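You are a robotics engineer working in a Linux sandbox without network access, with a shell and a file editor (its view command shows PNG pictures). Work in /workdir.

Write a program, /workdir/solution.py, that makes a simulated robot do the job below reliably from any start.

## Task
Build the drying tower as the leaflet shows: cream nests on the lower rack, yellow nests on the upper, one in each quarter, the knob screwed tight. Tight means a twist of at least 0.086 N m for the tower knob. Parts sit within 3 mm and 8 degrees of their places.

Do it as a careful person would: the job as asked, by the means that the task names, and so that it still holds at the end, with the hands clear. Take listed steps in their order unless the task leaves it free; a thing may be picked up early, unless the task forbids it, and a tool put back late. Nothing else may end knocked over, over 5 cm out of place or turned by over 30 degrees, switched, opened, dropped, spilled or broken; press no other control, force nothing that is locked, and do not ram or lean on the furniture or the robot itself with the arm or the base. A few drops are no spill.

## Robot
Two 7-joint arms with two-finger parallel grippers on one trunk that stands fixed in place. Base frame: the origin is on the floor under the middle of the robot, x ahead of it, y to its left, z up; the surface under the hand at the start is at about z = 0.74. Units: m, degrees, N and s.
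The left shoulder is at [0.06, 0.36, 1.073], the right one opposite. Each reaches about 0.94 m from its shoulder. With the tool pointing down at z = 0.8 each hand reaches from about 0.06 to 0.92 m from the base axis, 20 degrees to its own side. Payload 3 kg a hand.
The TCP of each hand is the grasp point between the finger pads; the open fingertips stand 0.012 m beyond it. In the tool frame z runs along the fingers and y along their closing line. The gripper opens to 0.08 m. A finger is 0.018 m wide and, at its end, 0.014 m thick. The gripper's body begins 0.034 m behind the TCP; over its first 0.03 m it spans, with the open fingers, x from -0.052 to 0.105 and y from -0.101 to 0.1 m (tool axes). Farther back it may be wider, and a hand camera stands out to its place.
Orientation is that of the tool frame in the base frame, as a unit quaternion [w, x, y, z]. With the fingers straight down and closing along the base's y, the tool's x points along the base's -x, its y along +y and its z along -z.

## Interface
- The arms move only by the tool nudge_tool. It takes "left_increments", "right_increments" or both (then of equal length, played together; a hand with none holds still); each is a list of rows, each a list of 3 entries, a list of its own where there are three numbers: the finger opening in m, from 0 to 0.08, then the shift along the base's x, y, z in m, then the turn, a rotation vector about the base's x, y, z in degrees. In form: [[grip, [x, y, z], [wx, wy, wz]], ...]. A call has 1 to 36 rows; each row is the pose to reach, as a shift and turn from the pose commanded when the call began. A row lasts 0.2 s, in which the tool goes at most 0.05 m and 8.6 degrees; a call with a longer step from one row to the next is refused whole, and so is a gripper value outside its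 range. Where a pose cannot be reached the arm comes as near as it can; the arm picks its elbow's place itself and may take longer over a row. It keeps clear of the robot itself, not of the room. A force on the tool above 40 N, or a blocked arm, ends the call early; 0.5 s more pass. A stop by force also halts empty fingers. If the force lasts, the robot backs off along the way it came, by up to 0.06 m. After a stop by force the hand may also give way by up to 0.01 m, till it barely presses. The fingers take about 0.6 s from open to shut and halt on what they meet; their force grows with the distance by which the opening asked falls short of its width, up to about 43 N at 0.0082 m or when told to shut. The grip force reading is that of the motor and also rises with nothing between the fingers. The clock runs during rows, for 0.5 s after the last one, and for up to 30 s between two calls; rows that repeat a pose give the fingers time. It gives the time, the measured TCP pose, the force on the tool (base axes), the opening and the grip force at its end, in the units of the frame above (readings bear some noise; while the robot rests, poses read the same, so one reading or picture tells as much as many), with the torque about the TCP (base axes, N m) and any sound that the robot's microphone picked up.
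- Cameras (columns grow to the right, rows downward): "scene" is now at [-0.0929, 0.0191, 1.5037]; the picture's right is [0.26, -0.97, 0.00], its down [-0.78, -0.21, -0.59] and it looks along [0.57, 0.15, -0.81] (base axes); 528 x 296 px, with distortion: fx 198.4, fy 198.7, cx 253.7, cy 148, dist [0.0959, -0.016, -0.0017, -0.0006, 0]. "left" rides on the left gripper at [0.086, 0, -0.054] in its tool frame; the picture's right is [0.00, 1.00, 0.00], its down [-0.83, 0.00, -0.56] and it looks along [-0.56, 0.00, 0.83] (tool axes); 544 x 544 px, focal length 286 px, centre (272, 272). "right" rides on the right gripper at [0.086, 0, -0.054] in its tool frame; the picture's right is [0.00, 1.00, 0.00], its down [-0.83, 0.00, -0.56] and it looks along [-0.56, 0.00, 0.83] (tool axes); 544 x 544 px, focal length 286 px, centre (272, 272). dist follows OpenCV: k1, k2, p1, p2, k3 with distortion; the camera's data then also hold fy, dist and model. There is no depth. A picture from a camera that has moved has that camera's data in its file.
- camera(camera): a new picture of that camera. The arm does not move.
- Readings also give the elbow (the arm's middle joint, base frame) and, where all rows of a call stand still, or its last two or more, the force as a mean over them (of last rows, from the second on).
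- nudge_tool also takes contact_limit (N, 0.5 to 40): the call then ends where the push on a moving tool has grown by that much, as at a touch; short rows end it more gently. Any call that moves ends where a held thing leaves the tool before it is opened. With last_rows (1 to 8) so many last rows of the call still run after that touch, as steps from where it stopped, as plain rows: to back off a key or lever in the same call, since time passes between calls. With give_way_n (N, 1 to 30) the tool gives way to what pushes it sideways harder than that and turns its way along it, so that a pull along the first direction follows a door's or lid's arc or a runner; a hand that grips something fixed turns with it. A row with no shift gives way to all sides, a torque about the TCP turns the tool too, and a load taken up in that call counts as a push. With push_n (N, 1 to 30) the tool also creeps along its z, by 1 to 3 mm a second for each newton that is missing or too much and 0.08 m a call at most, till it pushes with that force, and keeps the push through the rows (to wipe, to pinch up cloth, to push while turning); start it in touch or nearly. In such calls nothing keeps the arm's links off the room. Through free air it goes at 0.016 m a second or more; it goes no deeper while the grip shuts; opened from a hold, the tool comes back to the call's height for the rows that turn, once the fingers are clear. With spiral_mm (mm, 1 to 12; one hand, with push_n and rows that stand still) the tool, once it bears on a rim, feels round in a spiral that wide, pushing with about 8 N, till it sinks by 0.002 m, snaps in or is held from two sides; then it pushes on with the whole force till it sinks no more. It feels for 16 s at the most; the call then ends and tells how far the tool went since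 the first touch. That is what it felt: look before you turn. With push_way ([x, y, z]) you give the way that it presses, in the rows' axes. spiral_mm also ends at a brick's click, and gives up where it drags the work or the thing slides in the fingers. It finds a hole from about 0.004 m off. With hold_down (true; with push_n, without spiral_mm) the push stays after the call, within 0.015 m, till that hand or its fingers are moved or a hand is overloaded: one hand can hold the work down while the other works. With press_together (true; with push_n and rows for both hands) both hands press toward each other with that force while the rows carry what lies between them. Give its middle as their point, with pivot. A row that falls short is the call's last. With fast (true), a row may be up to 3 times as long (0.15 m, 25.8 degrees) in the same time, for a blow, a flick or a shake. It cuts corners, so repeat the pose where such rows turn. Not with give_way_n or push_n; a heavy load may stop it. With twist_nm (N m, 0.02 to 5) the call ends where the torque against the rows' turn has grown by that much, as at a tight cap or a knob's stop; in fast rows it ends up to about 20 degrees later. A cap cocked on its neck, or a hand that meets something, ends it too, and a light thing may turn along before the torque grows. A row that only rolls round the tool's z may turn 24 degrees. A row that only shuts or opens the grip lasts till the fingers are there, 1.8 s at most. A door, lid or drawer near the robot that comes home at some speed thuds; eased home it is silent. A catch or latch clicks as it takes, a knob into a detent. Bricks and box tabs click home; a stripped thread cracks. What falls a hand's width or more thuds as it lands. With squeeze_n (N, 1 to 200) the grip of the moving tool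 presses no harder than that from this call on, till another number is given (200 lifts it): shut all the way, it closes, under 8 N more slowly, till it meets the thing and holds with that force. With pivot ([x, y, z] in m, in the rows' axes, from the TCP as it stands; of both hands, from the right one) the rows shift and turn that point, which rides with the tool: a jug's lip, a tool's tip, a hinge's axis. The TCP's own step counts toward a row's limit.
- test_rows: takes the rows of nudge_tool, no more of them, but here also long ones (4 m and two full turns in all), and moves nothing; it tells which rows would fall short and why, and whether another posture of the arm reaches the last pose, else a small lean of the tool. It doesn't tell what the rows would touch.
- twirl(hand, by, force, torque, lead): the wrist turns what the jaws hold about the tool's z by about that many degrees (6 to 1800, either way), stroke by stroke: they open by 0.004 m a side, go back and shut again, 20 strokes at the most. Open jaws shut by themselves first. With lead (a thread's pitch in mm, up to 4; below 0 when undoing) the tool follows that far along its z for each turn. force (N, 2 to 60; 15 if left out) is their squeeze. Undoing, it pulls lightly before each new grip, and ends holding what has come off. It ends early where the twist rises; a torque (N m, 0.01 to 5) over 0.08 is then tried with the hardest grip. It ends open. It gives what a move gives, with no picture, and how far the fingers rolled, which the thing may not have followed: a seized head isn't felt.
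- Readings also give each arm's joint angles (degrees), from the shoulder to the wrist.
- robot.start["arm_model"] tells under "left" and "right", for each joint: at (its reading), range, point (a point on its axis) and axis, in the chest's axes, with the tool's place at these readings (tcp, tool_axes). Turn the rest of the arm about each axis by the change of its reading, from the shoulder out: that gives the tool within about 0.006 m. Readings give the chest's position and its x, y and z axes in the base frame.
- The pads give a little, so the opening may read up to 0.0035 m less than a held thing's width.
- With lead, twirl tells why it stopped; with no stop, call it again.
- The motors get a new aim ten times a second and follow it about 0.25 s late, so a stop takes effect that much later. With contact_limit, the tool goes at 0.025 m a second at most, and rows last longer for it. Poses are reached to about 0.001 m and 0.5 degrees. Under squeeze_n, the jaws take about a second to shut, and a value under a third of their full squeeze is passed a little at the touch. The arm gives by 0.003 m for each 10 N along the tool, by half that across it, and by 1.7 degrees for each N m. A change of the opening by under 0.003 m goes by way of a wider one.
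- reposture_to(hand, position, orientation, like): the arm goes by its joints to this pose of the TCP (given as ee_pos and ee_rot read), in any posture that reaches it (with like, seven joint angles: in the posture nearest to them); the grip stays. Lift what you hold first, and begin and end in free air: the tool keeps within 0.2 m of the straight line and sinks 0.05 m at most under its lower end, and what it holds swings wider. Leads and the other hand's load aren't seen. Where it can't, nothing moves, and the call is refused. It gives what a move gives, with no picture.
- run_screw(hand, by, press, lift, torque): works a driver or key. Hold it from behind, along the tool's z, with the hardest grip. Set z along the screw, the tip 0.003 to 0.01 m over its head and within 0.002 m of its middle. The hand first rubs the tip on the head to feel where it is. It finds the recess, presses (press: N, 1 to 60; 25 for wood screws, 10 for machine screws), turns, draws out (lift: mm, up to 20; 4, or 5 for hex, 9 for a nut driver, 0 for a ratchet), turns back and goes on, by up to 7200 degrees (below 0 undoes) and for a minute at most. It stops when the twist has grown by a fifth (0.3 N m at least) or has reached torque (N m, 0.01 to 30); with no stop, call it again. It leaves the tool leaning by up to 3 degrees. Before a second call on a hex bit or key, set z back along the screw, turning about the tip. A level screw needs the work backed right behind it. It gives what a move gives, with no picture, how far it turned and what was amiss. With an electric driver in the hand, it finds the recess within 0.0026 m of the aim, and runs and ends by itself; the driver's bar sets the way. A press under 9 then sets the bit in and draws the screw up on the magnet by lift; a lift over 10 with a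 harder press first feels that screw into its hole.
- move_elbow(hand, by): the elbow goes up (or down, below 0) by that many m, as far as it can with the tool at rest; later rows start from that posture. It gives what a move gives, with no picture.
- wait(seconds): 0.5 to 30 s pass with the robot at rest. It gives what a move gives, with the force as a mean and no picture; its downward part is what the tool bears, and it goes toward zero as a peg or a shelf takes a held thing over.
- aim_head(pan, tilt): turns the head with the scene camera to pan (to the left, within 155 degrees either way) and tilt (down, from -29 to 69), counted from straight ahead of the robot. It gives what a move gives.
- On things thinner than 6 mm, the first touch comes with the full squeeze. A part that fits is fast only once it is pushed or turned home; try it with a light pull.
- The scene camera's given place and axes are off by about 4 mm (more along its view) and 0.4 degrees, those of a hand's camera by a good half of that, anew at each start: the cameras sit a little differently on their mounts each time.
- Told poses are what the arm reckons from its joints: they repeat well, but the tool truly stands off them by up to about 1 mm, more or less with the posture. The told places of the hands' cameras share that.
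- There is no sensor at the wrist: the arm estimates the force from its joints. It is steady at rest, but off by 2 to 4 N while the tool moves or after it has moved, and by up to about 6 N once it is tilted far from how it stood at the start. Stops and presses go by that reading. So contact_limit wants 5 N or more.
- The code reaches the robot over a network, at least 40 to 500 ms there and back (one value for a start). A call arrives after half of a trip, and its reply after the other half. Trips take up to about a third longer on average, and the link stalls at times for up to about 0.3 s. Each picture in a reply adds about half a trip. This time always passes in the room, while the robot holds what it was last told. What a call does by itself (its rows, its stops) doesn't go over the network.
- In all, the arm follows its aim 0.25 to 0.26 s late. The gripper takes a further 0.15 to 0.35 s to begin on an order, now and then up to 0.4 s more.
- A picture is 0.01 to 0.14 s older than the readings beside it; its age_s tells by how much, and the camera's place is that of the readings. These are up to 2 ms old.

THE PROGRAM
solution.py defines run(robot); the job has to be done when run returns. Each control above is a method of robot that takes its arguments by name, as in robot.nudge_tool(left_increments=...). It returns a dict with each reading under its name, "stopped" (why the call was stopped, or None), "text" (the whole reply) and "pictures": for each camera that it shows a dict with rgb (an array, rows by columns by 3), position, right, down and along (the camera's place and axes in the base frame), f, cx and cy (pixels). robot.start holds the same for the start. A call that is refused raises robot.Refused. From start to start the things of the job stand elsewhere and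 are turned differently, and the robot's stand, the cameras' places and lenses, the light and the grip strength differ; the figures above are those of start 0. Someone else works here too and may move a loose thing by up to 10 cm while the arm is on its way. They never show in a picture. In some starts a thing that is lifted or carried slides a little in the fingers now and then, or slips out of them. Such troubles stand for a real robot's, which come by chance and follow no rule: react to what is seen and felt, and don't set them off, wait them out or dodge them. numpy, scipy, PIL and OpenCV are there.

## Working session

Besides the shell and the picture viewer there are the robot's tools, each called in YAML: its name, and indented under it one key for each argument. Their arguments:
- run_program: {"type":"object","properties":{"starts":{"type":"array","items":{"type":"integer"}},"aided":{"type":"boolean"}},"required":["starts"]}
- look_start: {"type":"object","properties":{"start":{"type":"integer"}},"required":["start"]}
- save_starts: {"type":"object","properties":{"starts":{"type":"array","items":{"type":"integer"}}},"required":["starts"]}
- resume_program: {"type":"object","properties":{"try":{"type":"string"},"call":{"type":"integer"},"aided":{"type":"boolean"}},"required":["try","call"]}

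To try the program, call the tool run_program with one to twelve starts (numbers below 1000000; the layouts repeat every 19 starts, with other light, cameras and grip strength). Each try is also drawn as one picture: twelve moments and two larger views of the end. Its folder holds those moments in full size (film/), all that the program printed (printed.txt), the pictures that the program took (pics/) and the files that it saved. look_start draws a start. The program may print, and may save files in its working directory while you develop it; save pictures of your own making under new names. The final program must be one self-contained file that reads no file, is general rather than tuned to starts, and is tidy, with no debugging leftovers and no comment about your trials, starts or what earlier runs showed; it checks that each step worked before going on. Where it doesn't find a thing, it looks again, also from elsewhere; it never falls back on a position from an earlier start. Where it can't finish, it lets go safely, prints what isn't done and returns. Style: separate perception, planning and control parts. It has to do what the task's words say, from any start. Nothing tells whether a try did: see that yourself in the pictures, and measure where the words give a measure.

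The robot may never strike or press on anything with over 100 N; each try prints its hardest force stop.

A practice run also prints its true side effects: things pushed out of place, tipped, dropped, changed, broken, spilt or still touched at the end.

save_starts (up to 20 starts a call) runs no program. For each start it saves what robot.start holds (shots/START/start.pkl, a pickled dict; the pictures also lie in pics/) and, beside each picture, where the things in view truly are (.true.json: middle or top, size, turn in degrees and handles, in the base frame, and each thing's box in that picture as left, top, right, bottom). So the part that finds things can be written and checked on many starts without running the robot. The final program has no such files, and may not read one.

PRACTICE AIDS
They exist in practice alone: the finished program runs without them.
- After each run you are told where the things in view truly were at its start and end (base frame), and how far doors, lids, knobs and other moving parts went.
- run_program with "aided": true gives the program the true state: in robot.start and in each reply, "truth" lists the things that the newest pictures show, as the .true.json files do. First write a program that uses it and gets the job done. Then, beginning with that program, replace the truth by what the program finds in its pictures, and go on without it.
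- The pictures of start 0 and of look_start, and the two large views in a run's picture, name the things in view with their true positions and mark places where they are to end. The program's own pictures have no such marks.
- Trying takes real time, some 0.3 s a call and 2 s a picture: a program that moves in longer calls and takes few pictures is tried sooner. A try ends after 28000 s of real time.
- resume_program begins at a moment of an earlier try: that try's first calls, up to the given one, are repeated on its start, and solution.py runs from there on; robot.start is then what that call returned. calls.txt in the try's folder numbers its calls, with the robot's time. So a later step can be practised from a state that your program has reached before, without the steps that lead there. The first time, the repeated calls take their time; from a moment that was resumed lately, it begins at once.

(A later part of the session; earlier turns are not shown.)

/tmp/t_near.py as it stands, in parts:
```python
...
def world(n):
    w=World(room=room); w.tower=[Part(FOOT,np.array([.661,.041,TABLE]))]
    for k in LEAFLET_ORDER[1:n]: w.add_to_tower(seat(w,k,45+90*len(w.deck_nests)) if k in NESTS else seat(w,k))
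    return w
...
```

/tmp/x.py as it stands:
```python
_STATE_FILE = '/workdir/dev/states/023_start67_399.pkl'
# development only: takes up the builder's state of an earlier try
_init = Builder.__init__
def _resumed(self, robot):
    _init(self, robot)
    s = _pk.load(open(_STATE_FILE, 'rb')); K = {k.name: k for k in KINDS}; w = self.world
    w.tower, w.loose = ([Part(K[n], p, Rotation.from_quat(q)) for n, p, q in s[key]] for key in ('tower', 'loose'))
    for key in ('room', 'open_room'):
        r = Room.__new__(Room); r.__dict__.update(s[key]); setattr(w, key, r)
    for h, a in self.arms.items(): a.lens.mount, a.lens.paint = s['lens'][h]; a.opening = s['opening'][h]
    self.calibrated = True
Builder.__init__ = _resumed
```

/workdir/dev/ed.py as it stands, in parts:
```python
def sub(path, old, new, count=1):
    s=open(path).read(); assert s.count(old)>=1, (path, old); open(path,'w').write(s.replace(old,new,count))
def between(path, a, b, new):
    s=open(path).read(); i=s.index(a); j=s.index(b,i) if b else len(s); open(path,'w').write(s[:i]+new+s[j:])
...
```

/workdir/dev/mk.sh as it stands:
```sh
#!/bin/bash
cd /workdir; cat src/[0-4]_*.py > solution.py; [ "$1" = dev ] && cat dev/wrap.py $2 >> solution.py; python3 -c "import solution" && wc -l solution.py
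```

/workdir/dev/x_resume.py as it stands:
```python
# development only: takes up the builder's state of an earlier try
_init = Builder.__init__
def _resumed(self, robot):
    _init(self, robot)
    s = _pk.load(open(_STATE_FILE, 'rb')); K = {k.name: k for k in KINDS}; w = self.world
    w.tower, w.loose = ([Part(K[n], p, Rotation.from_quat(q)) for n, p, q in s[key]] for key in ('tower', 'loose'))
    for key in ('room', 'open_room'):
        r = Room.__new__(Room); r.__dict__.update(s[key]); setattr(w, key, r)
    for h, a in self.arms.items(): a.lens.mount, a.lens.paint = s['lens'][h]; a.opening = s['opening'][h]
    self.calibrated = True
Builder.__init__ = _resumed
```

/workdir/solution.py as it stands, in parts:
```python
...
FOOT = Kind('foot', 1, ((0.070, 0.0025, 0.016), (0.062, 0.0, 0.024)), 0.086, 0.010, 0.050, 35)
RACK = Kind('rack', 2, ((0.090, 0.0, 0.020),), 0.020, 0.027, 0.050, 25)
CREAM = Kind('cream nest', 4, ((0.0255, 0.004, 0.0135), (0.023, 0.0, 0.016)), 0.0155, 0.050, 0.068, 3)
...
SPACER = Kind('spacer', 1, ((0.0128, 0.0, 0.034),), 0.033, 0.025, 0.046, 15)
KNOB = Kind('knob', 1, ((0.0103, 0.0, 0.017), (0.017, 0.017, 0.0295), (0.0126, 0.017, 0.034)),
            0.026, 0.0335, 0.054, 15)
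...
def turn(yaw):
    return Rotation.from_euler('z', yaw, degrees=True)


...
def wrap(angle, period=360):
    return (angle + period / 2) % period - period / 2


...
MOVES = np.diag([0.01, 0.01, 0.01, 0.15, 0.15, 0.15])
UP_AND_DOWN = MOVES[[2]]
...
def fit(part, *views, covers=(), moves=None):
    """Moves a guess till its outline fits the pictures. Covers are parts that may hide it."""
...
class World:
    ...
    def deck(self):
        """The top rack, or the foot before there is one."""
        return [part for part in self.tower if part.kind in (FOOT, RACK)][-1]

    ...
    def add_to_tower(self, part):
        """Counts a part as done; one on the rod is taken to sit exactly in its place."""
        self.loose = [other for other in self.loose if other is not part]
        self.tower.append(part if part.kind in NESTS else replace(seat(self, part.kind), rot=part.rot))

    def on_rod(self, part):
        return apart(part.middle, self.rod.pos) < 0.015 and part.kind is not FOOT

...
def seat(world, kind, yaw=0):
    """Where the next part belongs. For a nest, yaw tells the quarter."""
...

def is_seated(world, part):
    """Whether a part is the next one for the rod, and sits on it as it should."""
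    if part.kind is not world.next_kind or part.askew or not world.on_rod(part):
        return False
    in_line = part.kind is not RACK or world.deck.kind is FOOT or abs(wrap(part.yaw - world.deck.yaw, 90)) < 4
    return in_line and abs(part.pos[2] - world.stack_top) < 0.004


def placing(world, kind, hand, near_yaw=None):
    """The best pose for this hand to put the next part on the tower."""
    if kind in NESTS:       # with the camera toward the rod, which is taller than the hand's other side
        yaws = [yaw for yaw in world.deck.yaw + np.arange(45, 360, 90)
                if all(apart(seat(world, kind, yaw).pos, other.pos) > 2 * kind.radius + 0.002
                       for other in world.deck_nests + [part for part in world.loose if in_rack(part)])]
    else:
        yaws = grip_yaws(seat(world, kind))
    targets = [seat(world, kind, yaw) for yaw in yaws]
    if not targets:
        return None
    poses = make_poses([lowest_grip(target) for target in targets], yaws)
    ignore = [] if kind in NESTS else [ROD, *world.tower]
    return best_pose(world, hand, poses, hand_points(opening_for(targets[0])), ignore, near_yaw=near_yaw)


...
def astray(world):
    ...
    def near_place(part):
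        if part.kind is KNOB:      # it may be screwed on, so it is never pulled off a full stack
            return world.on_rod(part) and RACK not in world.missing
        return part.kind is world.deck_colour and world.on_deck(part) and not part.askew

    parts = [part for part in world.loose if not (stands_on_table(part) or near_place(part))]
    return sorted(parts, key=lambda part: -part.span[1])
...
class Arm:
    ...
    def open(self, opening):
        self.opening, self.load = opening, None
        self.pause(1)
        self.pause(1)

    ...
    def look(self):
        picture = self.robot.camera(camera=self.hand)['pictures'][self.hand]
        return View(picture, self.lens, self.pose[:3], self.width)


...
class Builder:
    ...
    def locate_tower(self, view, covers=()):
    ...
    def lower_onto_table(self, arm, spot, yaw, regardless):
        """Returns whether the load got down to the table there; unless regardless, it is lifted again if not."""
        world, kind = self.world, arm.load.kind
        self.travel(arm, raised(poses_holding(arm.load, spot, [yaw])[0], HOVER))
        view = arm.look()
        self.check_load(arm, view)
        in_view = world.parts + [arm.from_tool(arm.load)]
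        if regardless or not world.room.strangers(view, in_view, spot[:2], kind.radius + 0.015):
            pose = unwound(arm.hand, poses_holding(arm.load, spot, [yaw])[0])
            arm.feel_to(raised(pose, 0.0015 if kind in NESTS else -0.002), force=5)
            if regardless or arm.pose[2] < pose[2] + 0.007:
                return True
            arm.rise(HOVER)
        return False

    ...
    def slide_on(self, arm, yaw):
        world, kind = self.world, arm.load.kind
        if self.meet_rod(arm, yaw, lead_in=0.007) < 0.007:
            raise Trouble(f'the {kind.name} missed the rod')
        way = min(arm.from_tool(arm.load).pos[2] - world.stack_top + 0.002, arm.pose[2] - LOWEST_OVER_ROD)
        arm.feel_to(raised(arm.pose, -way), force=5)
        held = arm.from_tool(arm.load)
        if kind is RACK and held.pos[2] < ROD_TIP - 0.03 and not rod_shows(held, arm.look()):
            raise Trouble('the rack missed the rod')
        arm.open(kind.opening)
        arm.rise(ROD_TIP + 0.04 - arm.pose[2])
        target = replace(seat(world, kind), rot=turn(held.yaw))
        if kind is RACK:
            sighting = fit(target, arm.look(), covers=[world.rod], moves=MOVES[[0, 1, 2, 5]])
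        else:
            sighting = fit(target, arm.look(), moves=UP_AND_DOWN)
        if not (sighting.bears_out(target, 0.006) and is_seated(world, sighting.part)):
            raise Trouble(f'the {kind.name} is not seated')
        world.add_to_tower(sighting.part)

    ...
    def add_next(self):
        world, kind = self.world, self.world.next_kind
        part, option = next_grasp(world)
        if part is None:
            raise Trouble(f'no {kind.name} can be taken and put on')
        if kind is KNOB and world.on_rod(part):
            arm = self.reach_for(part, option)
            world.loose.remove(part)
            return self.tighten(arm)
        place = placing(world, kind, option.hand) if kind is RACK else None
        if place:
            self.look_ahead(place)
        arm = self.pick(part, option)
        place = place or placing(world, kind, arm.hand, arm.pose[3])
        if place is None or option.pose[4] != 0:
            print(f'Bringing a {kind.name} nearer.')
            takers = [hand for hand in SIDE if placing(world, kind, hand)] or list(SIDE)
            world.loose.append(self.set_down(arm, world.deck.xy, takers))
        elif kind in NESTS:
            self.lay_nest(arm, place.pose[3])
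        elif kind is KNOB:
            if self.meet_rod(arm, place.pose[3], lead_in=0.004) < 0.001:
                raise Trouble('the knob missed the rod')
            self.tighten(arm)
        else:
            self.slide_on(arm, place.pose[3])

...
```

```bash
cd /workdir; cat src/3_control.py; cat dev/x_drop.py; cat dev/wrap.py; cat dev/ed.py
```

```text
# ======================================================================================
# Control
# ======================================================================================

class Trouble(Exception):
    """A step did not go as planned: the robot has to let go, look round and plan anew."""


class Arm:
    """One arm with its gripper and camera."""

    def __init__(self, robot, hand):
        self.robot, self.hand = robot, hand
        self.reply = robot.start
        self.lens = Lens()
        self.opening = WIDE_OPEN      # as commanded
        self.load = None              # the part that it holds, in the tool's frame
        self.last_stop = None         # why a call last ended early

    def reading(self, name):
        return np.array(self.reply[f'{self.hand}_{name}'], float)

    @property
    def width(self):
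        return float(self.reading('grip_width'))

    @property
    def rotation(self):
        return Rotation.from_quat(np.roll(self.reading('ee_rot'), -1))

    @property
    def pose(self):
        pos, axes = self.reading('ee_pos'), self.rotation.as_matrix()
        about = bearing(self.hand, pos) + SIDE[self.hand] * self.reading('joint angles')[6]
        yaw = about + wrap(yaw_of(axes[:, 1]) - 90 - about)
        return np.r_[pos, yaw, np.degrees(np.arctan2(axes[:2, 2] @ heading(yaw), -axes[2, 2]))]

    @property
    def points(self):
        return hand_points(self.width, self.load)

    def to_tool(self, part):
        back = self.rotation.inv()
        return Part(part.kind, back.apply(part.pos - self.pose[:3]), back * part.rot)

    def from_tool(self, part):
        return Part(part.kind, self.rotation.apply(part.pos) + self.pose[:3], self.rotation * part.rot)

    def call(self, control, **arguments):
        try:
            self.reply = control(**arguments)
        except self.robot.Refused as refusal:
            raise Trouble(f'the {self.hand} arm refused: {str(refusal).strip()}') from None
        self.last_stop = self.reply['stopped'] or self.last_stop

    def send(self, shifts, turns, **options):
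        """Plays rows. Returns whether they ran to their end."""
        rows = [[self.opening, shift.tolist(), spin.tolist()] for shift, spin in zip(shifts, turns)]
        self.call(self.robot.nudge_tool, **{f'{self.hand}_increments': rows}, **options)
        return not self.reply['stopped']

    def pause(self, rows, **options):
        self.send(np.zeros((rows, 3)), np.zeros((rows, 3)), **options)

    def play(self, poses, **options):
        for first in range(0, len(poses), 20):
            batch, before = poses[first:first + 20], self.pose
            turns = (orientation(batch) * self.rotation.inv()).as_rotvec(degrees=True)
            ended = self.send(batch[:, :3] - self.pose[:3], turns, **options)
            if self.load is not None:
                self.check_hold(wait=not ended)
            if not ended:
                return False
            if np.linalg.norm(self.pose[:3] - batch[-1, :3]) > 0.008 or np.abs(self.pose - batch[-1])[3:].max() > 4:
                if batch[-1, 2] > before[2] + 0.02 and self.pose[2] < before[2] + 0.005:      # the arm is in a knot
                    self.reposture(staging(self.hand, self.pose))
                raise Trouble(f'the {self.hand} hand fell short of its goal')
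        return True

    def move(self, waypoints, step=0.04):
        """Goes through free air, coming to rest at each waypoint."""
        legs = in_steps([self.pose] + list(waypoints), step, 7.5)
        if not self.play(np.concatenate([np.vstack([leg, leg[-1], leg[-1]]) for leg in legs])):
            raise Trouble(f'the {self.hand} hand was stopped: {self.last_stop}')

    def twisted_for(self, pose):
        """Whether the elbow is, or on the way to this pose would get, too far from straight up."""
        joints = self.reading('joint angles')
        drift = np.abs(joints - easy_joints(self.hand, self.pose))[[0, 2]].max()
        return drift + abs(wrist_turn(self.hand, pose) - wrist_turn(self.hand, self.pose)) / 4 > 42

    def reposture(self, pose):
        """Goes to a pose in free air by the joints, and has the elbow up there."""
        self.call(self.robot.reposture_to, hand=self.hand, position=pose[:3].tolist(),
                  orientation=np.roll(orientation(pose).as_quat(), 1).tolist(),
                  like=easy_joints(self.hand, pose).tolist())

    def feel_to(self, pose, force=6, step=0.005):
        """Goes slowly to a pose. Returns False if it touched something on the way."""
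        return self.play(in_steps([self.pose, pose], step, 2)[0], contact_limit=force)

    def feel_round(self):
        """Rubs the load on what it has met till its hole slips over it."""
        self.pause(3, push_n=5, spiral_mm=4)
        self.check_hold(wait=True)

    def line_up(self, pose):
        """Goes to a pose nearby, as exactly as the arm can."""
        for _ in range(3):
            self.move([pose], step=0.015)
            if apart(self.pose, pose) < 0.0005:
                break

    def rise(self, by):
        self.move([raised(self.pose, by)], step=0.015)

    def shut(self, kind, widest=0.0):
        """Grips, and checks by the fingers' distance that the part is between them."""
        self.opening = 0.0
        self.pause(1, squeeze_n=kind.squeeze)
        self.pause(2)
        if not kind.width - 0.004 < self.width < max(kind.width + 0.004, widest):
            width = self.width
            self.open(kind.opening)
            raise Trouble(f'the fingers shut to {width * 1000:.0f} mm, not on the {kind.name}')

    def open(self, opening):
        self.opening, self.load = opening, None
        self.pause(1)
        self.pause(1)

    def put_straight_down(self):
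        """Lowers the load onto whatever is under it, and lets it go."""
        self.feel_to(raised(self.pose, TABLE - self.from_tool(self.load).span[0]), force=5)
        self.open(self.load.kind.opening)

    def check_hold(self, wait):
        if wait:
            self.pause(3)
        if self.width < self.load.kind.width - 0.006:
            name, self.load = self.load.kind.name, None
            raise Trouble(f'the {name} slipped out of the fingers')

    def screw(self, turns, twist):
        """Screws in strokes for so many turns at most, and ends open. Returns whether the twist was reached."""
        self.load = None
        for _ in range(turns // 3):
            self.call(self.robot.twirl, hand=self.hand, by=1080, force=15, torque=twist, lead=THREAD_PITCH_MM)
            self.opening = min(max(self.width, KNOB.opening), WIDE_OPEN)
            if self.reply['stopped']:
                return 'rose to the torque' in self.reply['stopped']
        return False

    def look(self):
        picture = self.robot.camera(camera=self.hand)['pictures'][self.hand]
        return View(picture, self.lens, self.pose[:3], self.width)


# development only: lets parts go at random moments of their carry, to practise the recovery
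MAX_TROUBLES = 10
_DUE = {}
_play = Arm.play
def _dropping_play(self, poses, **options):
    if not _DUE:
        rng = np.random.default_rng(int(abs(sum(self.robot.start['left_ee_pos']) + sum(self.robot.start['right_ee_pos'])) * 1e4) + _SALT)
        for kind, n in _KINDS: _DUE[kind] = int(rng.uniform(2, n))
    kind = self.load and self.load.kind
    if kind in _DUE and not options and _DUE[kind] >= 0:
        if _DUE[kind] >= len(poses): _DUE[kind] -= len(poses)
        else:
            k = _DUE[kind]; _DUE[kind] = -1
            if k > 16: _play(self, poses[:k - 10]); poses = poses[k - 10:]; k = 10
            batch = np.vstack([poses, [poses[-1]] * 4])[:k + 3]
            turns = (orientation(batch) * self.rotation.inv()).as_rotvec(degrees=True)
            rows = [[0.0 if i < k else min(kind.width + 0.012, 0.08), s.tolist(), w.tolist()] for i, (s, w) in enumerate(zip(batch[:, :3] - self.pose[:3], turns))]
            self.call(self.robot.nudge_tool, **{f'{self.hand}_increments': rows})
            self.opening = rows[-1][0]; self.pause(3)
            print('INJECTED DROP', kind.name, self.pose.round(3))
            self.load = None
            raise Trouble(f'the {kind.name} was let go')
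    return _play(self, poses, **options)
Arm.play = _dropping_play
_SALT = 0
_KINDS = [(CREAM, 100), (SPACER, 26), (RACK, 55), (YELLOW, 100), (KNOB, 26)]


# ---------------- development wrapper ----------------
import pickle as _pk, builtins as _b, time as _t, traceback as _tb
_LOG = []; _STATE = {'t': 0, 'n': 0}
def print(*a):
    with open('log.txt', 'a') as f: _b.print('[%d %.0fs]' % (_STATE['n'], _STATE['t']), *a, file=f)
class _Rec:
    def __init__(s, robot): s._r = robot; s.start = robot.start; s.Refused = robot.Refused; s._keep('start', {}, robot.start)
    def _keep(s, name, kw, r):
        q = {k: v for k, v in r.items() if k != 'pictures'}
        q['pictures'] = {c: {k: v for k, v in p.items() if k != 'rgb'} for c, p in (r.get('pictures') or {}).items()}
        _LOG.append((name, kw, q)); _STATE['n'] = len(_LOG) - 1; _STATE['t'] = r.get('time_s', _STATE['t'])
        if r.get('stopped') and 'as much as was asked' not in r['stopped']: print('STOPPED', name, r['stopped'])
    def __getattr__(s, name):
        def call(**kw):
            r = getattr(s._r, name)(**kw); s._keep(name, kw, r); return r
        return call
_run = run
def run(robot):
    t0 = _t.process_time()
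    try: _run(_Rec(robot))
    except Exception: print(_tb.format_exc())
    finally: _pk.dump(_LOG, open('calls.pkl', 'wb'))
    L = open('log.txt').read().splitlines()
    _b.print('troubles', sum('Trouble:' in l for l in L), '|', L[-1][:150], '| cpu %.0f' % (_t.process_time() - t0))
def _after(owner, name, say):
    inner = getattr(owner, name) if owner else globals()[name]
    def outer(*a, **k):
        r = inner(*a, **k); say(r, *a); return r
    setattr(owner, name, outer) if owner else globals().update({name: outer})
_after(Builder, 'take_stock', lambda r, b, *_: print('stock', [(p.kind.name[:3], *p.pos.round(3).tolist()) for p in b.world.loose], [k.name for k in b.world.lost]))
_after(None, 'find_any_way_up', lambda p, kind, spot, *_: print('fallen', kind.name, spot.round(3), p and (p.middle.round(4), p.axis.round(2))))
_after(Builder, 'meet_rod', lambda r, b, arm, *_: print(f'The {arm.load.kind.name} went {r * 1000:.1f} mm down the rod.'))
_after(Arm, 'feel_round', lambda *_: print('SPIRAL'))
def sub(path, old, new, count=1):
    s=open(path).read(); assert s.count(old)>=1, (path, old); open(path,'w').write(s.replace(old,new,count))
def between(path, a, b, new):
    s=open(path).read(); i=s.index(a); j=s.index(b,i) if b else len(s); open(path,'w').write(s[:i]+new+s[j:])
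H,V,P,C,J=('/workdir/src/'+n for n in ('0_head.py','1_perception.py','2_planning.py','3_control.py','4_job.py'))
```

```bash
cd /workdir; cat src/1_perception.py; cat dev/offline.py
```

```text
# ======================================================================================
# Perception
# ======================================================================================

def ramp(value, zero, one):
    return np.clip((value - zero) / (one - zero), 0, 1)


# How much a pixel looks like each part, from log(red/green) and log(blue/green) counted from
# the table's paint. A rack is known by its mesh.
COLOURS = {
    FOOT: lambda r, b: ramp(r, 0.17, 0.37) * ramp(r, 0.85, 0.70) * ramp(b, -0.55, -0.35) * ramp(b, 0.30, 0.18),
    RACK: lambda r, b: ramp(r + b, 0.50, 1.00) * ramp(r, 0.40, 0.55) * ramp(r - b, 1.10, 0.90),
    CREAM: lambda r, b: ramp(r, 0.12, 0.21) * ramp(r + b, 0.45, 0.33) * ramp(r - b, 0.72, 0.58) * ramp(b, 0.20, 0.10),
    YELLOW: lambda r, b: ramp(b, -0.45, -0.95) * ramp(r, 0.15, 0.30),
    SPACER: lambda r, b: ramp(b, -0.12, -0.32) * ramp(r, 0.28, 0.10),
    KNOB: lambda r, b: ramp(r, 0.55, 0.85) * ramp(r - b, 0.60, 0.85) * ramp(b, -0.40, -0.20),
    'table': lambda r, b: ramp(r, 0.20, 0.12) * ramp(r, -0.25, -0.15) * ramp(np.abs(b), 0.22, 0.14),
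}

AREA_CORNER, AREA_SIZE = np.array([0.15, -0.65]), np.array([0.95, 1.45])      # where the hands can work


@dataclass
class Lens:
    """What is learnt about one hand camera: its shift and turn on the mount, and its colour cast."""
    mount: np.ndarray = field(default_factory=lambda: np.zeros(6))
    paint: np.ndarray = field(default_factory=lambda: np.zeros(2))


class View:
    """One picture of a hand camera, with its geometry."""

    def __init__(self, picture, lens, tcp, opening):
        self.lens, self.tcp = lens, tcp
        self.focal = float(picture['f'])
        self.centre = np.array([picture['cx'], picture['cy']]) - 0.5
        self.told_origin = np.array(picture['position'], float)
        axes = np.array([picture['right'], picture['down'], picture['along']], float).T
        self.told_axes = Rotation.from_matrix(axes).as_matrix()
        rgb = np.asarray(picture['rgb'], np.float32)[..., :3]
        self.light = np.log(rgb.sum(2) + 12)
        logs = np.log(cv2.GaussianBlur(rgb, (0, 0), 0.9) + 3)
        self.chroma = logs[..., [0, 2]] - logs[..., [1]]
        self.chroma[rgb[..., :2].min(2) >= 245] = (0.08, -0.22)      # of all parts, only cream is ever overexposed
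        rows, columns = np.indices(self.light.shape)
        down, side = (rows - self.centre[1]) / self.focal, np.abs(columns - self.centre[0]) / self.focal
        between_fingers = side < (opening / 2 - 0.004) / 0.108
        self.clear = (down < 0.22) | (between_fingers & (down < 0.70))
        self.shades = {}
        self.set_mount(lens.mount)

    def set_mount(self, mount, sway=np.zeros(6)):
        """Places the camera; sway is a shift and turn of the whole hand from its told pose."""
        lean = Rotation.from_rotvec(sway[3:]).as_matrix()
        self.axes = lean @ self.told_axes @ Rotation.from_rotvec(mount[3:]).as_matrix()
        self.origin = self.tcp + sway[:3] + lean @ (self.told_origin + self.told_axes @ mount[:3] - self.tcp)

    def paint(self):
        """The table's colour in this picture; the light is not the same all over the table."""
        chroma = self.chroma[self.clear][::7]
        table = chroma[np.abs(chroma - self.lens.paint).max(1) < 0.15]
        return np.median(table, axis=0) if len(table) > 1000 else self.lens.paint

    def shade(self, colour):
        if colour not in self.shades:
            red, blue = np.moveaxis(self.chroma - self.paint(), 2, 0)
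            self.shades[colour] = COLOURS[colour](red, blue).astype(np.float32)
        return self.shades[colour]

    def small_parts(self):
        """Where nests, spacer or knob are, any of which may hide a rack."""
        if 'small' not in self.shades:
            blobs = (sum(self.shade(kind) for kind in (CREAM, YELLOW, SPACER, KNOB)) > 0.6).astype(np.uint8)
            self.shades['small'] = cv2.dilate(cv2.morphologyEx(blobs, cv2.MORPH_OPEN, disc(5)), disc(2)) > 0
        return self.shades['small']

    def project(self, points):
        local = (points - self.origin) @ self.axes
        return local[..., :2] / np.maximum(local[..., 2:], 1e-3) * self.focal + self.centre

    def rays(self, pixels):
        flat = (pixels - self.centre) / self.focal
        rays = np.concatenate([flat, np.ones_like(flat[..., :1])], -1) @ self.axes.T
        return rays / np.linalg.norm(rays, axis=-1, keepdims=True)

    def on_table(self, pixels):
        rays = self.rays(pixels)
        return self.origin + rays * (TABLE - self.origin[2]) / rays[..., 2:]

    def sample(self, image, points):
        """The image's values at a grid of points in space; zero outside the picture."""
        pixels = self.project(points).astype(np.float32)
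        return cv2.remap(image.astype(np.float32), pixels[..., 0], pixels[..., 1], cv2.INTER_LINEAR)


def level_grid(corner, size, cell, z):
    """Points of a level grid, indexed [x, y]."""
    x, y = np.meshgrid(*(c + np.arange(0, s, cell) for c, s in zip(corner, size)), indexing='ij')
    return np.dstack([x, y, np.full_like(x, z)])


def disc(radius):
    return cv2.getStructuringElement(cv2.MORPH_ELLIPSE, (2 * round(radius) + 1,) * 2)


# ---- Camera calibration from the table's own pattern ----

def measure_paint(views):
    chroma = np.concatenate([view.chroma[view.clear][::7] for view in views])
    return np.median(chroma[(chroma[:, 0] < 0) & (np.abs(chroma[:, 1] + 0.25) < 0.3)], axis=0)


def table_matches(views):
    """Pixels that show the same speck of the table top, for each pair of views."""
    corner, cell = views[0].tcp[:2] - 0.3, 0.001
    grid = level_grid(corner, (0.6, 0.6), cell, TABLE)
    plans = []
    for view in views:
        light = view.sample(view.light, grid)
        specks = cv2.GaussianBlur(light, (0, 0), 1.2) - cv2.GaussianBlur(light, (0, 0), 6)
        bare = (view.sample(view.shade('table') * view.clear, grid) > 0.5).astype(np.uint8)
        bare = cv2.erode(cv2.morphologyEx(bare, cv2.MORPH_CLOSE, disc(6)), disc(14))
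        plans.append((np.clip(128 + 600 * specks, 0, 255).astype(np.uint8), bare))
    matches = []
    for i, j in combinations(range(len(views)), 2):
        (first, bare_first), (second, bare_second) = plans[i], plans[j]
        start = cv2.goodFeaturesToTrack(first, 60, 0.01, 12, mask=bare_first & bare_second, blockSize=9)
        if start is None:
            continue
        there, found, _ = cv2.calcOpticalFlowPyrLK(first, second, start, None, maxLevel=2)
        back, returned, _ = cv2.calcOpticalFlowPyrLK(second, first, there, None, maxLevel=2)
        good = (found & returned).ravel().astype(bool) & (apart(back, start).ravel() < 0.3)
        spots = [np.c_[corner + p[good, 0, ::-1] * cell, np.full(good.sum(), TABLE)] for p in (start, there)]
        matches.append((i, j, views[i].project(spots[0]), views[j].project(spots[1])))
    return matches


def calibrate(views):
    """Sets the lens that these views share. Returns the median miss of the matches, in pixels."""
    lens = views[0].lens
    lens.paint = measure_paint(views)
    stand = [next(k for k, other in enumerate(views) if np.linalg.norm(other.tcp - view.tcp) < 0.01)
             for view in views]
    spread = np.r_[[0.004] * 3, [0.006] * 3, np.tile([0.0006] * 3 + [0.003] * 3, max(stand) + 1)]
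    errors = np.zeros(len(spread))

    def misses(errors):
        values = (errors * spread).reshape(-1, 6)
        for view, k in zip(views, stand):
            view.set_mount(values[0], values[1 + k])
        return np.concatenate([(views[j].project(views[i].on_table(a)) - b).ravel() for i, j, a, b in matches])

    def residuals(errors):
        scaled = misses(errors) / tolerance
        return np.r_[0.4 * np.sign(scaled) * np.sqrt(np.log1p(scaled ** 2)), errors]

    for view in views:
        view.shades.clear()
    for tolerance in (2.0, 0.5, 0.3):
        matches = table_matches(views)
        if sum(len(match[2]) for match in matches) < 40:
            return np.inf
        errors = least_squares(residuals, errors, max_nfev=20).x
        miss = np.median(np.abs(misses(errors)))
    lens.mount = (errors * spread)[:6]
    for view in views:
        view.set_mount(lens.mount)
    return miss


# ---- Parts: their outlines along the camera's rays, and fitting these to a picture ----

def in_frame_of(part, view, rays):
    axes = part.rot.as_matrix()
    return (view.origin - part.pos) @ axes, rays @ axes


def off_cylinder(origin, rays, radius, bottom, top):
    """By how much each ray misses a cylinder round the z axis; negative where it hits."""
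    (x, y, z), (dx, dy, dz) = origin - UP * (bottom + top) / 2, rays.T
    sin, cos = np.hypot(dx, dy) + 1e-9, np.abs(dz) + 1e-9
    across = np.abs(x * dy - y * dx) / sin
    along = np.abs(z * sin - (x * dx + y * dy) * dz / sin) - sin * (top - bottom) / 2
    off_rim = np.hypot(np.maximum(along, 0) / cos, across) - radius
    off_end = np.maximum(across - radius, along - cos * np.sqrt(np.maximum(radius ** 2 - across ** 2, 0)))
    return np.where(np.abs(off_rim) < np.abs(off_end), off_rim, off_end)


def off_body(part, view, rays):
    origin, rays = in_frame_of(part, view, rays)
    return np.min([off_cylinder(origin, rays, *cylinder) for cylinder in part.kind.body], axis=0)


def off_colour(part, view, rays):
    """By how much each ray misses what is seen of the part in its own colour."""
    if part.kind is not RACK:
        return off_body(part, view, rays)
    origin, rays = in_frame_of(part, view, rays)
    slope = rays[:, :2] / np.minimum(rays[:, 2:], -1e-6)
    floor, spokes, rim = (origin[:2] + slope * (z - origin[2]) for z in (RACK_FLOOR, SPOKE_TOP, RACK.height))
    off_spokes = np.maximum(np.minimum(floor, spokes), -np.maximum(floor, spokes)).min(1) - SPOKE_HALF_WIDTH
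    return np.max([np.hypot(*floor.T) - RACK_INSIDE, np.hypot(*rim.T) - RACK_INSIDE,
                   -off_cylinder(origin, rays, HUB_RADIUS, RACK_FLOOR, RACK.height), -off_spokes], axis=0)


@dataclass
class Patch:
    """The usable pixels round a part in one picture."""
    view: View
    rays: np.ndarray
    colour: np.ndarray
    table: np.ndarray
    seen: float       # share of the part that is in the picture and not hidden

    def near_outline(self, part, reach):
        near = np.flatnonzero(np.abs(off_colour(part, self.view, self.rays)) < reach)
        near = near[::len(near) // 3000 + 1]
        return Patch(self.view, self.rays[near], self.colour[near], self.table[near], self.seen)

    def misfit(self, part, blur):
        return 0.5 - 0.5 * np.tanh(off_colour(part, self.view, self.rays) / blur) - self.colour

    def rate(self, part, edge):
        """The part's match, share seen and share of table round it."""
        off, outline = off_colour(part, self.view, self.rays), off_body(part, self.view, self.rays)
        inside, outside = (off < -edge) & (off > -0.008), (off > edge) & (off < 0.004 + edge)
        return (share(self.colour, inside) - share(self.colour, outside), self.seen,
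                share(self.table, (outline > 0.003) & (outline < 0.012)))


def share(values, where):
    return values[where].mean() if where.any() else 0.0


def patch_round(part, view, covers):
    reach = part.kind.radius + 0.015
    box = part.rot.apply(list(product((-reach, reach), (-reach, reach), (-0.01, part.kind.height + 0.01)))) + part.pos
    corners = np.clip(view.project(box), -300, 850)
    low, high = corners.min(0).astype(int), corners.max(0).astype(int) + 1
    step = max(1, int(np.sqrt(np.prod(high - low) / 15000)))
    pixels = np.mgrid[low[0]:high[0]:step, low[1]:high[1]:step].reshape(2, -1).T
    rays = view.rays(pixels)
    inside = np.clip(pixels, 0, np.array(view.clear.shape[::-1]) - 1)
    index = inside[:, 1], inside[:, 0]
    usable = (inside == pixels).all(1) & view.clear[index]
    for cover in covers:
        usable &= off_body(cover, view, rays) > 0.002
    body = off_body(part, view, rays) < 0
    seen = (body & usable).sum() / max(body.sum(), 1)
    if part.kind is RACK:
        usable &= ~view.small_parts()[index]
    return Patch(view, rays[usable], view.shade(part.kind)[index][usable], view.shade('table')[index][usable], seen)


@dataclass
class Sighting:
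    part: Part
    match: float      # 1 where the colour fills the outline and ends at it
    seen: float
    on_table: float   # share of table top round the outline
    distance: float

    @property
    def good(self):
        return self.match > 0.72 and self.seen > 0.3

    def bears_out(self, part, within):
        """Whether a part that was expected is there."""
        return self.match > 0.5 and self.seen > 0.2 and np.linalg.norm(self.part.pos - part.pos) < within


def quality(sighting):
    return sighting.match + 0.3 * sighting.seen - 0.3 * sighting.distance


# The ways in which a guess may be off, as rows of a likely shift and turn in the base frame.
MOVES = np.diag([0.01, 0.01, 0.01, 0.15, 0.15, 0.15])
UP_AND_DOWN = MOVES[[2]]


def level_moves(kind):
    return MOVES[[0, 1, 5] if kind is RACK else [0, 1]]


def moved(part, change):
    rot = Rotation.from_rotvec(change[3:]) * part.rot
    return Part(part.kind, part.middle + change[:3] - rot.apply(UP) * part.kind.height / 2, rot)


def fit(part, *views, covers=(), moves=None):
    """Moves a guess till its outline fits the pictures. Covers are parts that may hide it."""
    moves = level_moves(part.kind) if moves is None else moves
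    guess, amounts = part, np.zeros(len(moves))
    distance = max(np.linalg.norm(part.pos - view.origin) for view in views)
    pixel = distance / views[0].focal
    for blur in (0.003, 0.0015, max(0.0005, pixel)):
        patches = [patch_round(part, view, covers) for view in views]
        edges = [patch.near_outline(part, 4 * blur) for patch in patches]
        if min(len(edge.rays) for edge in edges) < 30:
            return Sighting(part, 0, 0, 0, distance)

        def residuals(amounts):
            trial = moved(guess, amounts @ moves)
            return np.concatenate([edge.misfit(trial, blur) for edge in edges] + [0.5 * amounts])

        amounts = least_squares(residuals, amounts, loss='soft_l1', f_scale=0.3, xtol=1e-3, max_nfev=15).x
        part = moved(guess, amounts @ moves)
    return Sighting(part, *np.mean([patch.rate(part, max(0.001, pixel)) for patch in patches], axis=0), distance)


def rod_shows(rack, view):
    """Whether the rod stands out of a held rack's hub, hiding the mesh behind it."""
    heights = RACK.height + np.linspace(0.006, 0.011, 6)
    points = rack.pos + np.outer(heights, rack.rot.apply(UP))
    return view.sample(view.shade(RACK), points[None]).mean() < 0.4


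def with_spokes(part, view):
    """A rack turned about its axis so that its spokes lie as in the picture; any other part as it is."""
    if part.kind is not RACK:
        return part
    angles, radii = np.meshgrid(np.radians(np.arange(360)), np.arange(0.022, 0.07, 0.002))
    ring = np.dstack([radii * np.cos(angles), radii * np.sin(angles), np.full_like(radii, 0.007)])
    ring = part.pos + ring @ part.rot.as_matrix().T
    wood = view.sample((1 - view.shade(RACK)) * view.clear * ~view.small_parts(), ring).reshape(-1, 90).sum(0)
    return replace(part, rot=part.rot * turn(np.argmax(sum(np.roll(wood, k) for k in range(-3, 4)))))


def detect(kind, view, base=TABLE, covers=()):
    """All sightings of such parts that stand at the height base."""
    cell = 0.0025
    grid = level_grid(AREA_CORNER, AREA_SIZE, cell, base + kind.height / 2)
    shade = np.maximum(view.shade(RACK), view.small_parts()) if kind is RACK and base > TABLE else view.shade(kind)
    colour = view.sample(shade * view.clear, grid)
    inner, outer = disc(kind.radius / cell), disc(kind.radius / cell * 1.4)
    within, whole = (cv2.filter2D(colour, -1, kernel.astype(np.float32), borderType=cv2.BORDER_CONSTANT)
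                     for kernel in (inner, outer))
    score = within / inner.sum() - (whole - within) / (outer.sum() - inner.sum())
    sightings = []
    for _ in range(kind.count + 3):
        peak = np.unravel_index(np.argmax(score), score.shape)
        if score[peak] < 0.3:
            break
        score[apart(grid, grid[peak]) < 1.5 * kind.radius + 0.005] = 0
        sighting = fit(with_spokes(Part(kind, at_height(grid[peak], base)), view), view, covers=covers)
        if sighting.good:
            sightings.append(sighting)
    return sightings


def support(part, views, covers):
    """How well a part matches in all pictures that should show it. A far or partial view counts for little."""
    sightings = [fit(part, view, covers=covers) for view in views if patch_round(part, view, covers).seen > 0.4]
    weights = [sighting.seen ** 4 / sighting.distance ** 2 for sighting in sightings]
    matches = [sighting.match * (apart(sighting.part.pos, part.pos) < 0.015) for sighting in sightings]
    return np.dot(matches, weights) / (sum(weights) + 0.3)


def confirmed(sightings, views, covers):
    """The parts that the other pictures bear out, best first."""
    parts = []
    for sighting in sorted(sightings, key=quality, reverse=True):
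        part = sighting.part
        if all(other.kind is not part.kind or np.linalg.norm(other.pos - part.pos) > 0.018 for other in parts):
            parts.append(part)
    rated = sorted(((support(part, views, covers), part) for part in parts), key=lambda pair: -pair[0])
    return [part for rating, part in rated if rating > 0.68]


def find_on_table(kind, views, covers):
    sightings = [sighting for view in views for sighting in detect(kind, view, covers=covers)]
    return confirmed([sighting for sighting in sightings if sighting.on_table > 0.3], views, covers)


def find_in_rack(kind, rack, views, covers):
    sightings = [sighting for view in views for sighting in detect(kind, view, rack.pos[2] + RACK_FLOOR, covers)]
    inside = RACK_INSIDE - kind.radius + 0.008
    return confirmed([sighting for sighting in sightings if apart(sighting.part.pos, rack.pos) < inside], views, covers)


# ---- Parts that have fallen, and may lie any way up on anything ----

def colour_votes(kind, views, known, corner, size, cell):
    """Points in space, with how much the pictures show there of a part's colour that the known parts do not explain."""
    grids = [level_grid(corner, size, cell, TABLE + z) for z in np.arange(0.01, 0.14, 2 * cell)]
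    kernel = disc(0.6 * kind.radius / cell).astype(np.float32)
    kernel /= kernel.sum()
    votes, voters = np.zeros((2, len(grids), *grids[0].shape[:2]), np.float32)
    for view in views:
        colour = view.shade(kind) * view.clear * ~hidden_by([part for part in known if part.kind is kind], view)
        for level, grid in enumerate(grids):
            votes[level] += cv2.filter2D(view.sample(colour, grid), -1, kernel)
            voters[level] += cv2.filter2D(view.sample(view.clear, grid), -1, kernel)
    return np.reshape(grids, (-1, 3)), (votes / (voters + 0.5)).ravel()


def centre_of_votes(points, votes, reach):
    peak = np.argmax(votes)
    near = (np.linalg.norm(points - points[peak], axis=1) < reach) & (votes > 0.85 * votes[peak])
    return points[near].mean(0)


def likely_spots(kind, views, known, room):
    """Where a missing part may be, within the room that was free while no part was missing."""
    points, votes = colour_votes(kind, views, known, AREA_CORNER, AREA_SIZE, 0.005)
    votes, spots = votes * (room.gap(points) > 0.005), []
    while len(spots) < 3 and votes.max() > 0.35:
        spots.append(centre_of_votes(points, votes, kind.radius + 0.02))
        votes[apart(points, spots[-1]) < kind.radius + 0.03] = 0
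    return spots


def find_any_way_up(kind, spot, views, known):
    """The part near a spot, from close pictures that one hand took; or None."""
    points, votes = colour_votes(kind, views, known, spot[:2] - 0.03, (0.06, 0.06), 0.003)
    votes *= np.abs(points[:, 2] - spot[2]) < 0.04
    if votes.max() < 0.3:
        return None
    middle = spot if kind is RACK else centre_of_votes(points, votes, 0.04)
    tilts = {RACK: (20,), KNOB: (45, 90, 135)}.get(kind, (45, 90))
    rots = [tip(0, 0), tip(0, 180 if kind is KNOB else 0)] + [tip(*way) for way in product(range(0, 360, 60), tilts)]
    covers = [part for part in known if part.kind in (kind, ROD) and apart(part.pos, middle) > 0.012]
    sightings = []
    for rot in rots:
        guess = with_spokes(Part(kind, middle - rot.apply(UP) * kind.height / 2, rot), views[0])
        sightings.append(fit(guess, *views, covers=covers, moves=MOVES))
    found = max(sightings, key=lambda sighting: sighting.match).part
    if found.axis[2] < 0 and kind is not KNOB:      # the others are alike at both ends
        found = flipped(found)
    sighting = fit(with_spokes(found, views[0]), *views, covers=covers, moves=MOVES)
    if sighting.part.tilt < (3 if kind is RACK else 12):
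        upright = Part(kind, sighting.part.middle - UP * kind.height / 2, turn(sighting.part.yaw))
        sighting = fit(upright, *views, covers=covers, moves=np.vstack([level_moves(kind), UP_AND_DOWN]))
    return sighting.part if sighting.match > 0.55 else None


# ---- Everything else on and round the table ----

def hidden_by(parts, view):
    """The pixels that these parts cover, with a margin."""
    pixels = np.indices(view.clear.shape)[::-1, ::2, ::2].reshape(2, -1).T
    rays = view.rays(pixels)
    hidden = np.zeros(len(rays), np.uint8)
    for part in parts:
        hidden |= off_body(part, view, rays) < 0.006
    size = view.clear.shape[::-1]
    return cv2.resize(hidden.reshape(size[1] // 2, -1), size, interpolation=cv2.INTER_NEAREST) > 0


def accounted_for(view, parts):
    """The pixels that show the table top or one of these parts."""
    return (hidden_by(parts, view) | (view.shade('table') > 0.5)) & view.clear


class Room:
    """Free space, in level slices: what a camera has seen the table through, and all above that."""
    CELL, STEP, LEVELS = 0.005, 0.02, 15

    def __init__(self, views, parts):
        masks = [accounted_for(view, parts) for view in views]
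        self.grid = level_grid(AREA_CORNER, AREA_SIZE, self.CELL, TABLE)
        free = np.zeros(self.grid.shape[:2], np.uint8)
        self.slices = []
        for level in range(self.LEVELS):
            for view, mask in zip(views, masks):
                free |= view.sample(mask, self.grid + UP * level * self.STEP) > 0.5
            free = cv2.morphologyEx(cv2.morphologyEx(free, cv2.MORPH_CLOSE, disc(2)), cv2.MORPH_OPEN, disc(3))
            if level == 0:
                self.bare = self.depth(free)
                free |= self.overhang(free)
            self.slices.append(self.depth(free))
        self.slices = np.array(self.slices + [np.ones(free.shape)])

    def overhang(self, top):
        """The cells that a hand may hang over: a strip round the table, and all on the robot's side."""
        if not top.any():
            return top
        table = cv2.fillConvexPoly(np.zeros_like(top), cv2.convexHull(cv2.findNonZero(top)), 1)
        near_edge = np.median(top.argmax(0)[top.any(0)])
        depth = self.depth(table)
        return ((depth < 0.015) & (depth > -0.05)) | (np.arange(len(top)) < near_edge + 3)[:, None]

    def depth(self, inside):
        """How far each cell is inside a region; negative outside."""
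        inner, outer = (cv2.distanceTransform(mask, cv2.DIST_L2, 5) for mask in (inside, 1 - inside))
        return np.where(inside, inner - 0.5, 0.5 - outer) * self.CELL

    def cell(self, points):
        index = np.rint((points[..., :2] - AREA_CORNER) / self.CELL).astype(int)
        return tuple(np.moveaxis(np.clip(index, 0, np.array(self.bare.shape) - 1), -1, 0))

    def gap(self, points):
        level = np.clip((points[..., 2] - TABLE) // self.STEP, 0, self.LEVELS).astype(int)
        return self.slices[(level, *self.cell(points))]

    def strangers(self, view, parts, xy, reach):
        """Whether the picture shows an unknown thing near a place, where the table was bare."""
        grid = level_grid(xy - reach, (2 * reach, 2 * reach), 0.002, TABLE)
        unknown = view.sample(view.clear & ~accounted_for(view, parts), grid) > 0.5
        unknown &= (self.bare[self.cell(grid)] > 0.015) & (apart(grid, xy) < reach)
        return cv2.erode(unknown.astype(np.uint8), disc(5), borderValue=0).any()


"""Views from the pictures of a plain run."""
import json,sys,glob; sys.path.insert(0,'/workdir')
from solution import *
from PIL import Image
class Run:
    def __init__(s,run):
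        s.run=run; s.lens={h:Lens() for h in SIDE}
        ids=sorted(int(f.split('/')[-1].split('_')[0]) for f in glob.glob(f'/workdir/runs/{run}/pics/*.json')); ids=[i for i in ids if i>0][:12]
        V=[s.view(i) for i in ids]
        for h in SIDE:
            s.lens[h].paint=measure_paint([v for v in V[:4] if v.lens is s.lens[h]])
            calibrate([v for v in V[4:]+V[:4] if v.lens is s.lens[h]])
        s.first=V
    def view(s,i,op=.08):
        f=glob.glob(f'/workdir/runs/{s.run}/pics/{i:03d}_*.json')[0]; j=json.load(open(f)); j['rgb']=np.array(Image.open(f[:-4]+'png').convert('RGB'))
        d,a=np.array(j['down']),np.array(j['along']); z=-0.56*d+0.8285*a; x=-0.8285*d-0.56*a
        return View(j,s.lens['left' if 'left' in f else 'right'],np.array(j['position'])-.086*x+.054*z,op)
```

```bash
cd /workdir; cat runs/030_start116/printed.txt; ls runs/030_start116; ls runs/030_start116/pics | wc -l; grep -n "spiral" runs/030_start116/calls.txt | cut -c1-250
```

```text
A cream nest lies 0.5 mm from its place.
A cream nest lies 1.8 mm from its place.
A cream nest lies 0.2 mm from its place.
A cream nest lies 0.6 mm from its place.
Trouble: the cream nest slipped out of the fingers.
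A cream nest lies 0.7 mm from its place.
A cream nest lies 0.4 mm from its place.
A cream nest lies 0.5 mm from its place.
Bringing a cream nest nearer.
A cream nest lies 1.4 mm from its place.
Trouble: the spacer is not seated.
Moving a spacer aside.
Trouble: the spacer slipped out of the fingers.
Moving a spacer aside.
A cream nest lies 0.5 mm from its place.
A cream nest lies 1.4 mm from its place.
A cream nest lies 1.7 mm from its place.
A cream nest lies 1.7 mm from its place.
A cream nest lies 0.4 mm from its place.
A yellow nest lies 3.2 mm from its place.
A yellow nest lies 1.9 mm from its place.
A yellow nest lies 2.0 mm from its place.
A yellow nest lies 1.5 mm from its place.
A yellow nest lies 0.5 mm from its place.
A yellow nest lies 1.7 mm from its place.
Bringing a yellow nest nearer.
A yellow nest lies 3.2 mm from its place.
A yellow nest lies 1.1 mm from its place.
The tower is built and its knob is tight.
calls.txt
film
film.png
pics
printed.txt
solution.py
292
```

```bash
cd /workdir; cat > /tmp/e1.py <<'EOF'
exec(open('/workdir/dev/ed.py').read())
between(P,'def is_seated(world, part):','def placing(','''def rests_on_stack(world, part):
    return not part.askew and world.on_rod(part) and abs(part.pos[2] - world.stack_top) < 0.004


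def is_seated(world, part):
    """Whether a part is the next one for the rod, and sits on it as it should."""
    in_line = part.kind is not RACK or world.deck.kind is FOOT or abs(wrap(part.yaw - world.deck.yaw, 90)) < 4
    return part.kind is world.next_kind and rests_on_stack(world, part) and in_line


''')
sub(P,'''            return world.on_rod(part) and RACK not in world.missing
''','''            return world.on_rod(part) and RACK not in world.missing
        if part.kind is SPACER:
            return world.deck_colour is CREAM and rests_on_stack(world, part)
''')
sub(J,'''        target = replace(seat(world, kind), rot=turn(held.yaw))
        if kind is RACK:
            sighting = fit(target, arm.look(), covers=[world.rod], moves=MOVES[[0, 1, 2, 5]])
        else:
            sighting = fit(target, arm.look(), moves=UP_AND_DOWN)
''','''        view = arm.look()
        if kind is RACK:
            target = replace(seat(world, kind), rot=turn(held.yaw))
            sighting = fit(target, view, covers=[world.rod], moves=MOVES[[0, 1, 2, 5]])
        else:
            self.locate_tower(view, [seat(world, kind)])
            target = seat(world, kind)
            sighting = fit(target, view, moves=UP_AND_DOWN)
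''')
sub(J,'''        if kind is KNOB and world.on_rod(part):
''','''        if kind is SPACER and is_seated(world, part):
            return world.add_to_tower(part)
        if kind is KNOB and world.on_rod(part):
''')
EOF
python3 /tmp/e1.py && dev/mk.sh && awk 'length>120' solution.py; cat runs/030_start119/printed.txt | tail -30; head -3 runs/030_start119/calls.txt | cut -c1-200; wc -l runs/030_start119/calls.txt; grep -n -i "left the\|slip\|no longer\|lost" runs/030_start119/calls.txt | cut -c1-220
```

```text
1916 solution.py
A yellow nest lies 1.7 mm from its place.
A yellow nest lies 1.1 mm from its place.
A yellow nest lies 0.7 mm from its place.
Trouble: no knob can be taken and put on.
A yellow nest lies 0.6 mm from its place.
A yellow nest lies 0.3 mm from its place.
A yellow nest lies 1.2 mm from its place.
A yellow nest lies 1.2 mm from its place.
Trouble: no knob can be taken and put on.
A yellow nest lies 0.4 mm from its place.
A yellow nest lies 0.2 mm from its place.
A yellow nest lies 1.2 mm from its place.
A yellow nest lies 1.1 mm from its place.
Trouble: no knob can be taken and put on.
A yellow nest lies 0.5 mm from its place.
A yellow nest lies 1.2 mm from its place.
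A yellow nest lies 0.3 mm from its place.
A yellow nest lies 1.2 mm from its place.
Trouble: no knob can be taken and put on.
A yellow nest lies 0.6 mm from its place.
A yellow nest lies 1.2 mm from its place.
A yellow nest lies 0.4 mm from its place.
A yellow nest lies 1.1 mm from its place.
Trouble: no knob can be taken and put on.
A yellow nest lies 0.6 mm from its place.
A yellow nest lies 1.1 mm from its place.
A yellow nest lies 0.4 mm from its place.
A yellow nest lies 1.0 mm from its place.
Trouble: no knob can be taken and put on.
Not done: knob.
1 3.4 s nudge_tool
2 5.6 s nudge_tool
3 5.6 s camera
1548 runs/030_start119/calls.txt
```

```bash
cd /workdir; cat dev/mkstate.py dev/res.sh; ls dev; sed -n 1,200p dev/mockdrop.py
```

```text
"""mkstate.py RUN CALL [drop]: replays a try up to a call and keeps the builder's state for resume_program."""
import sys
exec(open('/workdir/dev/replay.py').read())
if len(sys.argv)>3: exec(open('/workdir/dev/x_drop.py').read())
f,n=sys.argv[1],int(sys.argv[2]); B=Builder(Replay('/workdir/runs/'+f,upto=n))
try: B.build()
except End: pass
w=B.world; plain=lambda ps:[(p.kind.name,p.pos,p.rot.as_quat()) for p in ps]
pickle.dump(dict(tower=plain(w.tower),loose=plain(w.loose),room=w.room.__dict__,open_room=w.open_room.__dict__,
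  lens={h:(a.lens.mount,a.lens.paint) for h,a in B.arms.items()},opening={h:a.opening for h,a in B.arms.items()}),open(f'/workdir/dev/states/{f}_{n}.pkl','wb'))
print(plain(w.tower)[-1:],len(w.loose))
#!/bin/bash
cd /workdir; (echo "_STATE_FILE = '/workdir/dev/states/$1.pkl'"; cat dev/x_resume.py $2) > /tmp/x.py; dev/mk.sh dev /tmp/x.py
base.py
base2.py
cal0.py
cal007.pkl
cal0L.npy
cal1.py
carry.py
ed.py
final.py
fk.py
joints.py
mk.sh
mkstate.py
mock.py
mockdrop.py
mockrand.py
mont.py
nests.py
offline.py
ov.py
replay.py
res.sh
show.py
states
stats.py
t_budget.py
t_deck.py
t_fall.py
t_flank.py
t_insp.py
t_load.py
t_nest.py
t_nest2.py
t_newfit.py
t_perc.py
t_plan.py
t_rod.py
t_shade.py
t_shape.py
t_shape2.py
t_spots.py
t_stock.py
t_sup.py
t_survey.py
t_var.py
t_var2.py
t_wb.py
t_wb2.py
t_wb3.py
trace.py
wrap.py
x_drop.py
x_resume.py
"""mockdrop.py start:kind:how ... : the first such part that is carried falls."""
exec(open('/workdir/dev/mock.py').read().split("if __name__")[0])
for a in sys.argv[1:]:
    st,w,how=a.split(':'); second=how[-1]=='2'; how=how.rstrip('2'); kind={k.name.split()[0]:k for k in KINDS}[w]; done=[]; rng=np.random.default_rng(int(st))
    def hook(M,h,p):
        d=apart(p.pos,M.foot.pos)
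        if done or p.kind is not kind or p.pos[2]<.78: return False
        if second and not any(q.kind is SPACER and apart(q.pos,M.foot.pos)<.003 for q in M.parts): return False
        if how in('deck','rod') and d>(.003 if how=='rod' else .06): return False
        if how=='rod' and p.pos[2]>ROD_TIP-.004: return False
        done.append(1)
        if how in('rod','flat'): M.drop(h); return True
        M.held[h]=None
        if how=='lie': M.lay(p,p.pos,rng.uniform(0,360))
        if how=='deck': M.lay(p,p.pos,rng.uniform(0,360),max(q.pos[2] for q in M.parts if q.kind is RACK)+.0205)
        if how=='deck' and kind in NESTS and int(st)%2: p.rot=tip(rng.uniform(0,360),28); p.pos[2]+=max(q.pos[2] for q in M.parts if q.kind is RACK)+RACK_FLOOR-p.span[0]
        if how=='inv': p.rot=tip(0,180); p.pos=at_height(p.pos,TABLE+p.kind.height)
        if how=='tilt': p.rot=tip(rng.uniform(0,360),20)*turn(33); p.pos[2]+=TABLE-p.span[0]
        builtins.print('   DROP',p.middle.round(4),p.axis.round(2)); return True
    builtins.print('==',a); go(int(st),hook,quiet=('   in hand','stock','seated','A cream nest lies','A yellow nest lies','The rack went','The spacer went','The knob went'))
```

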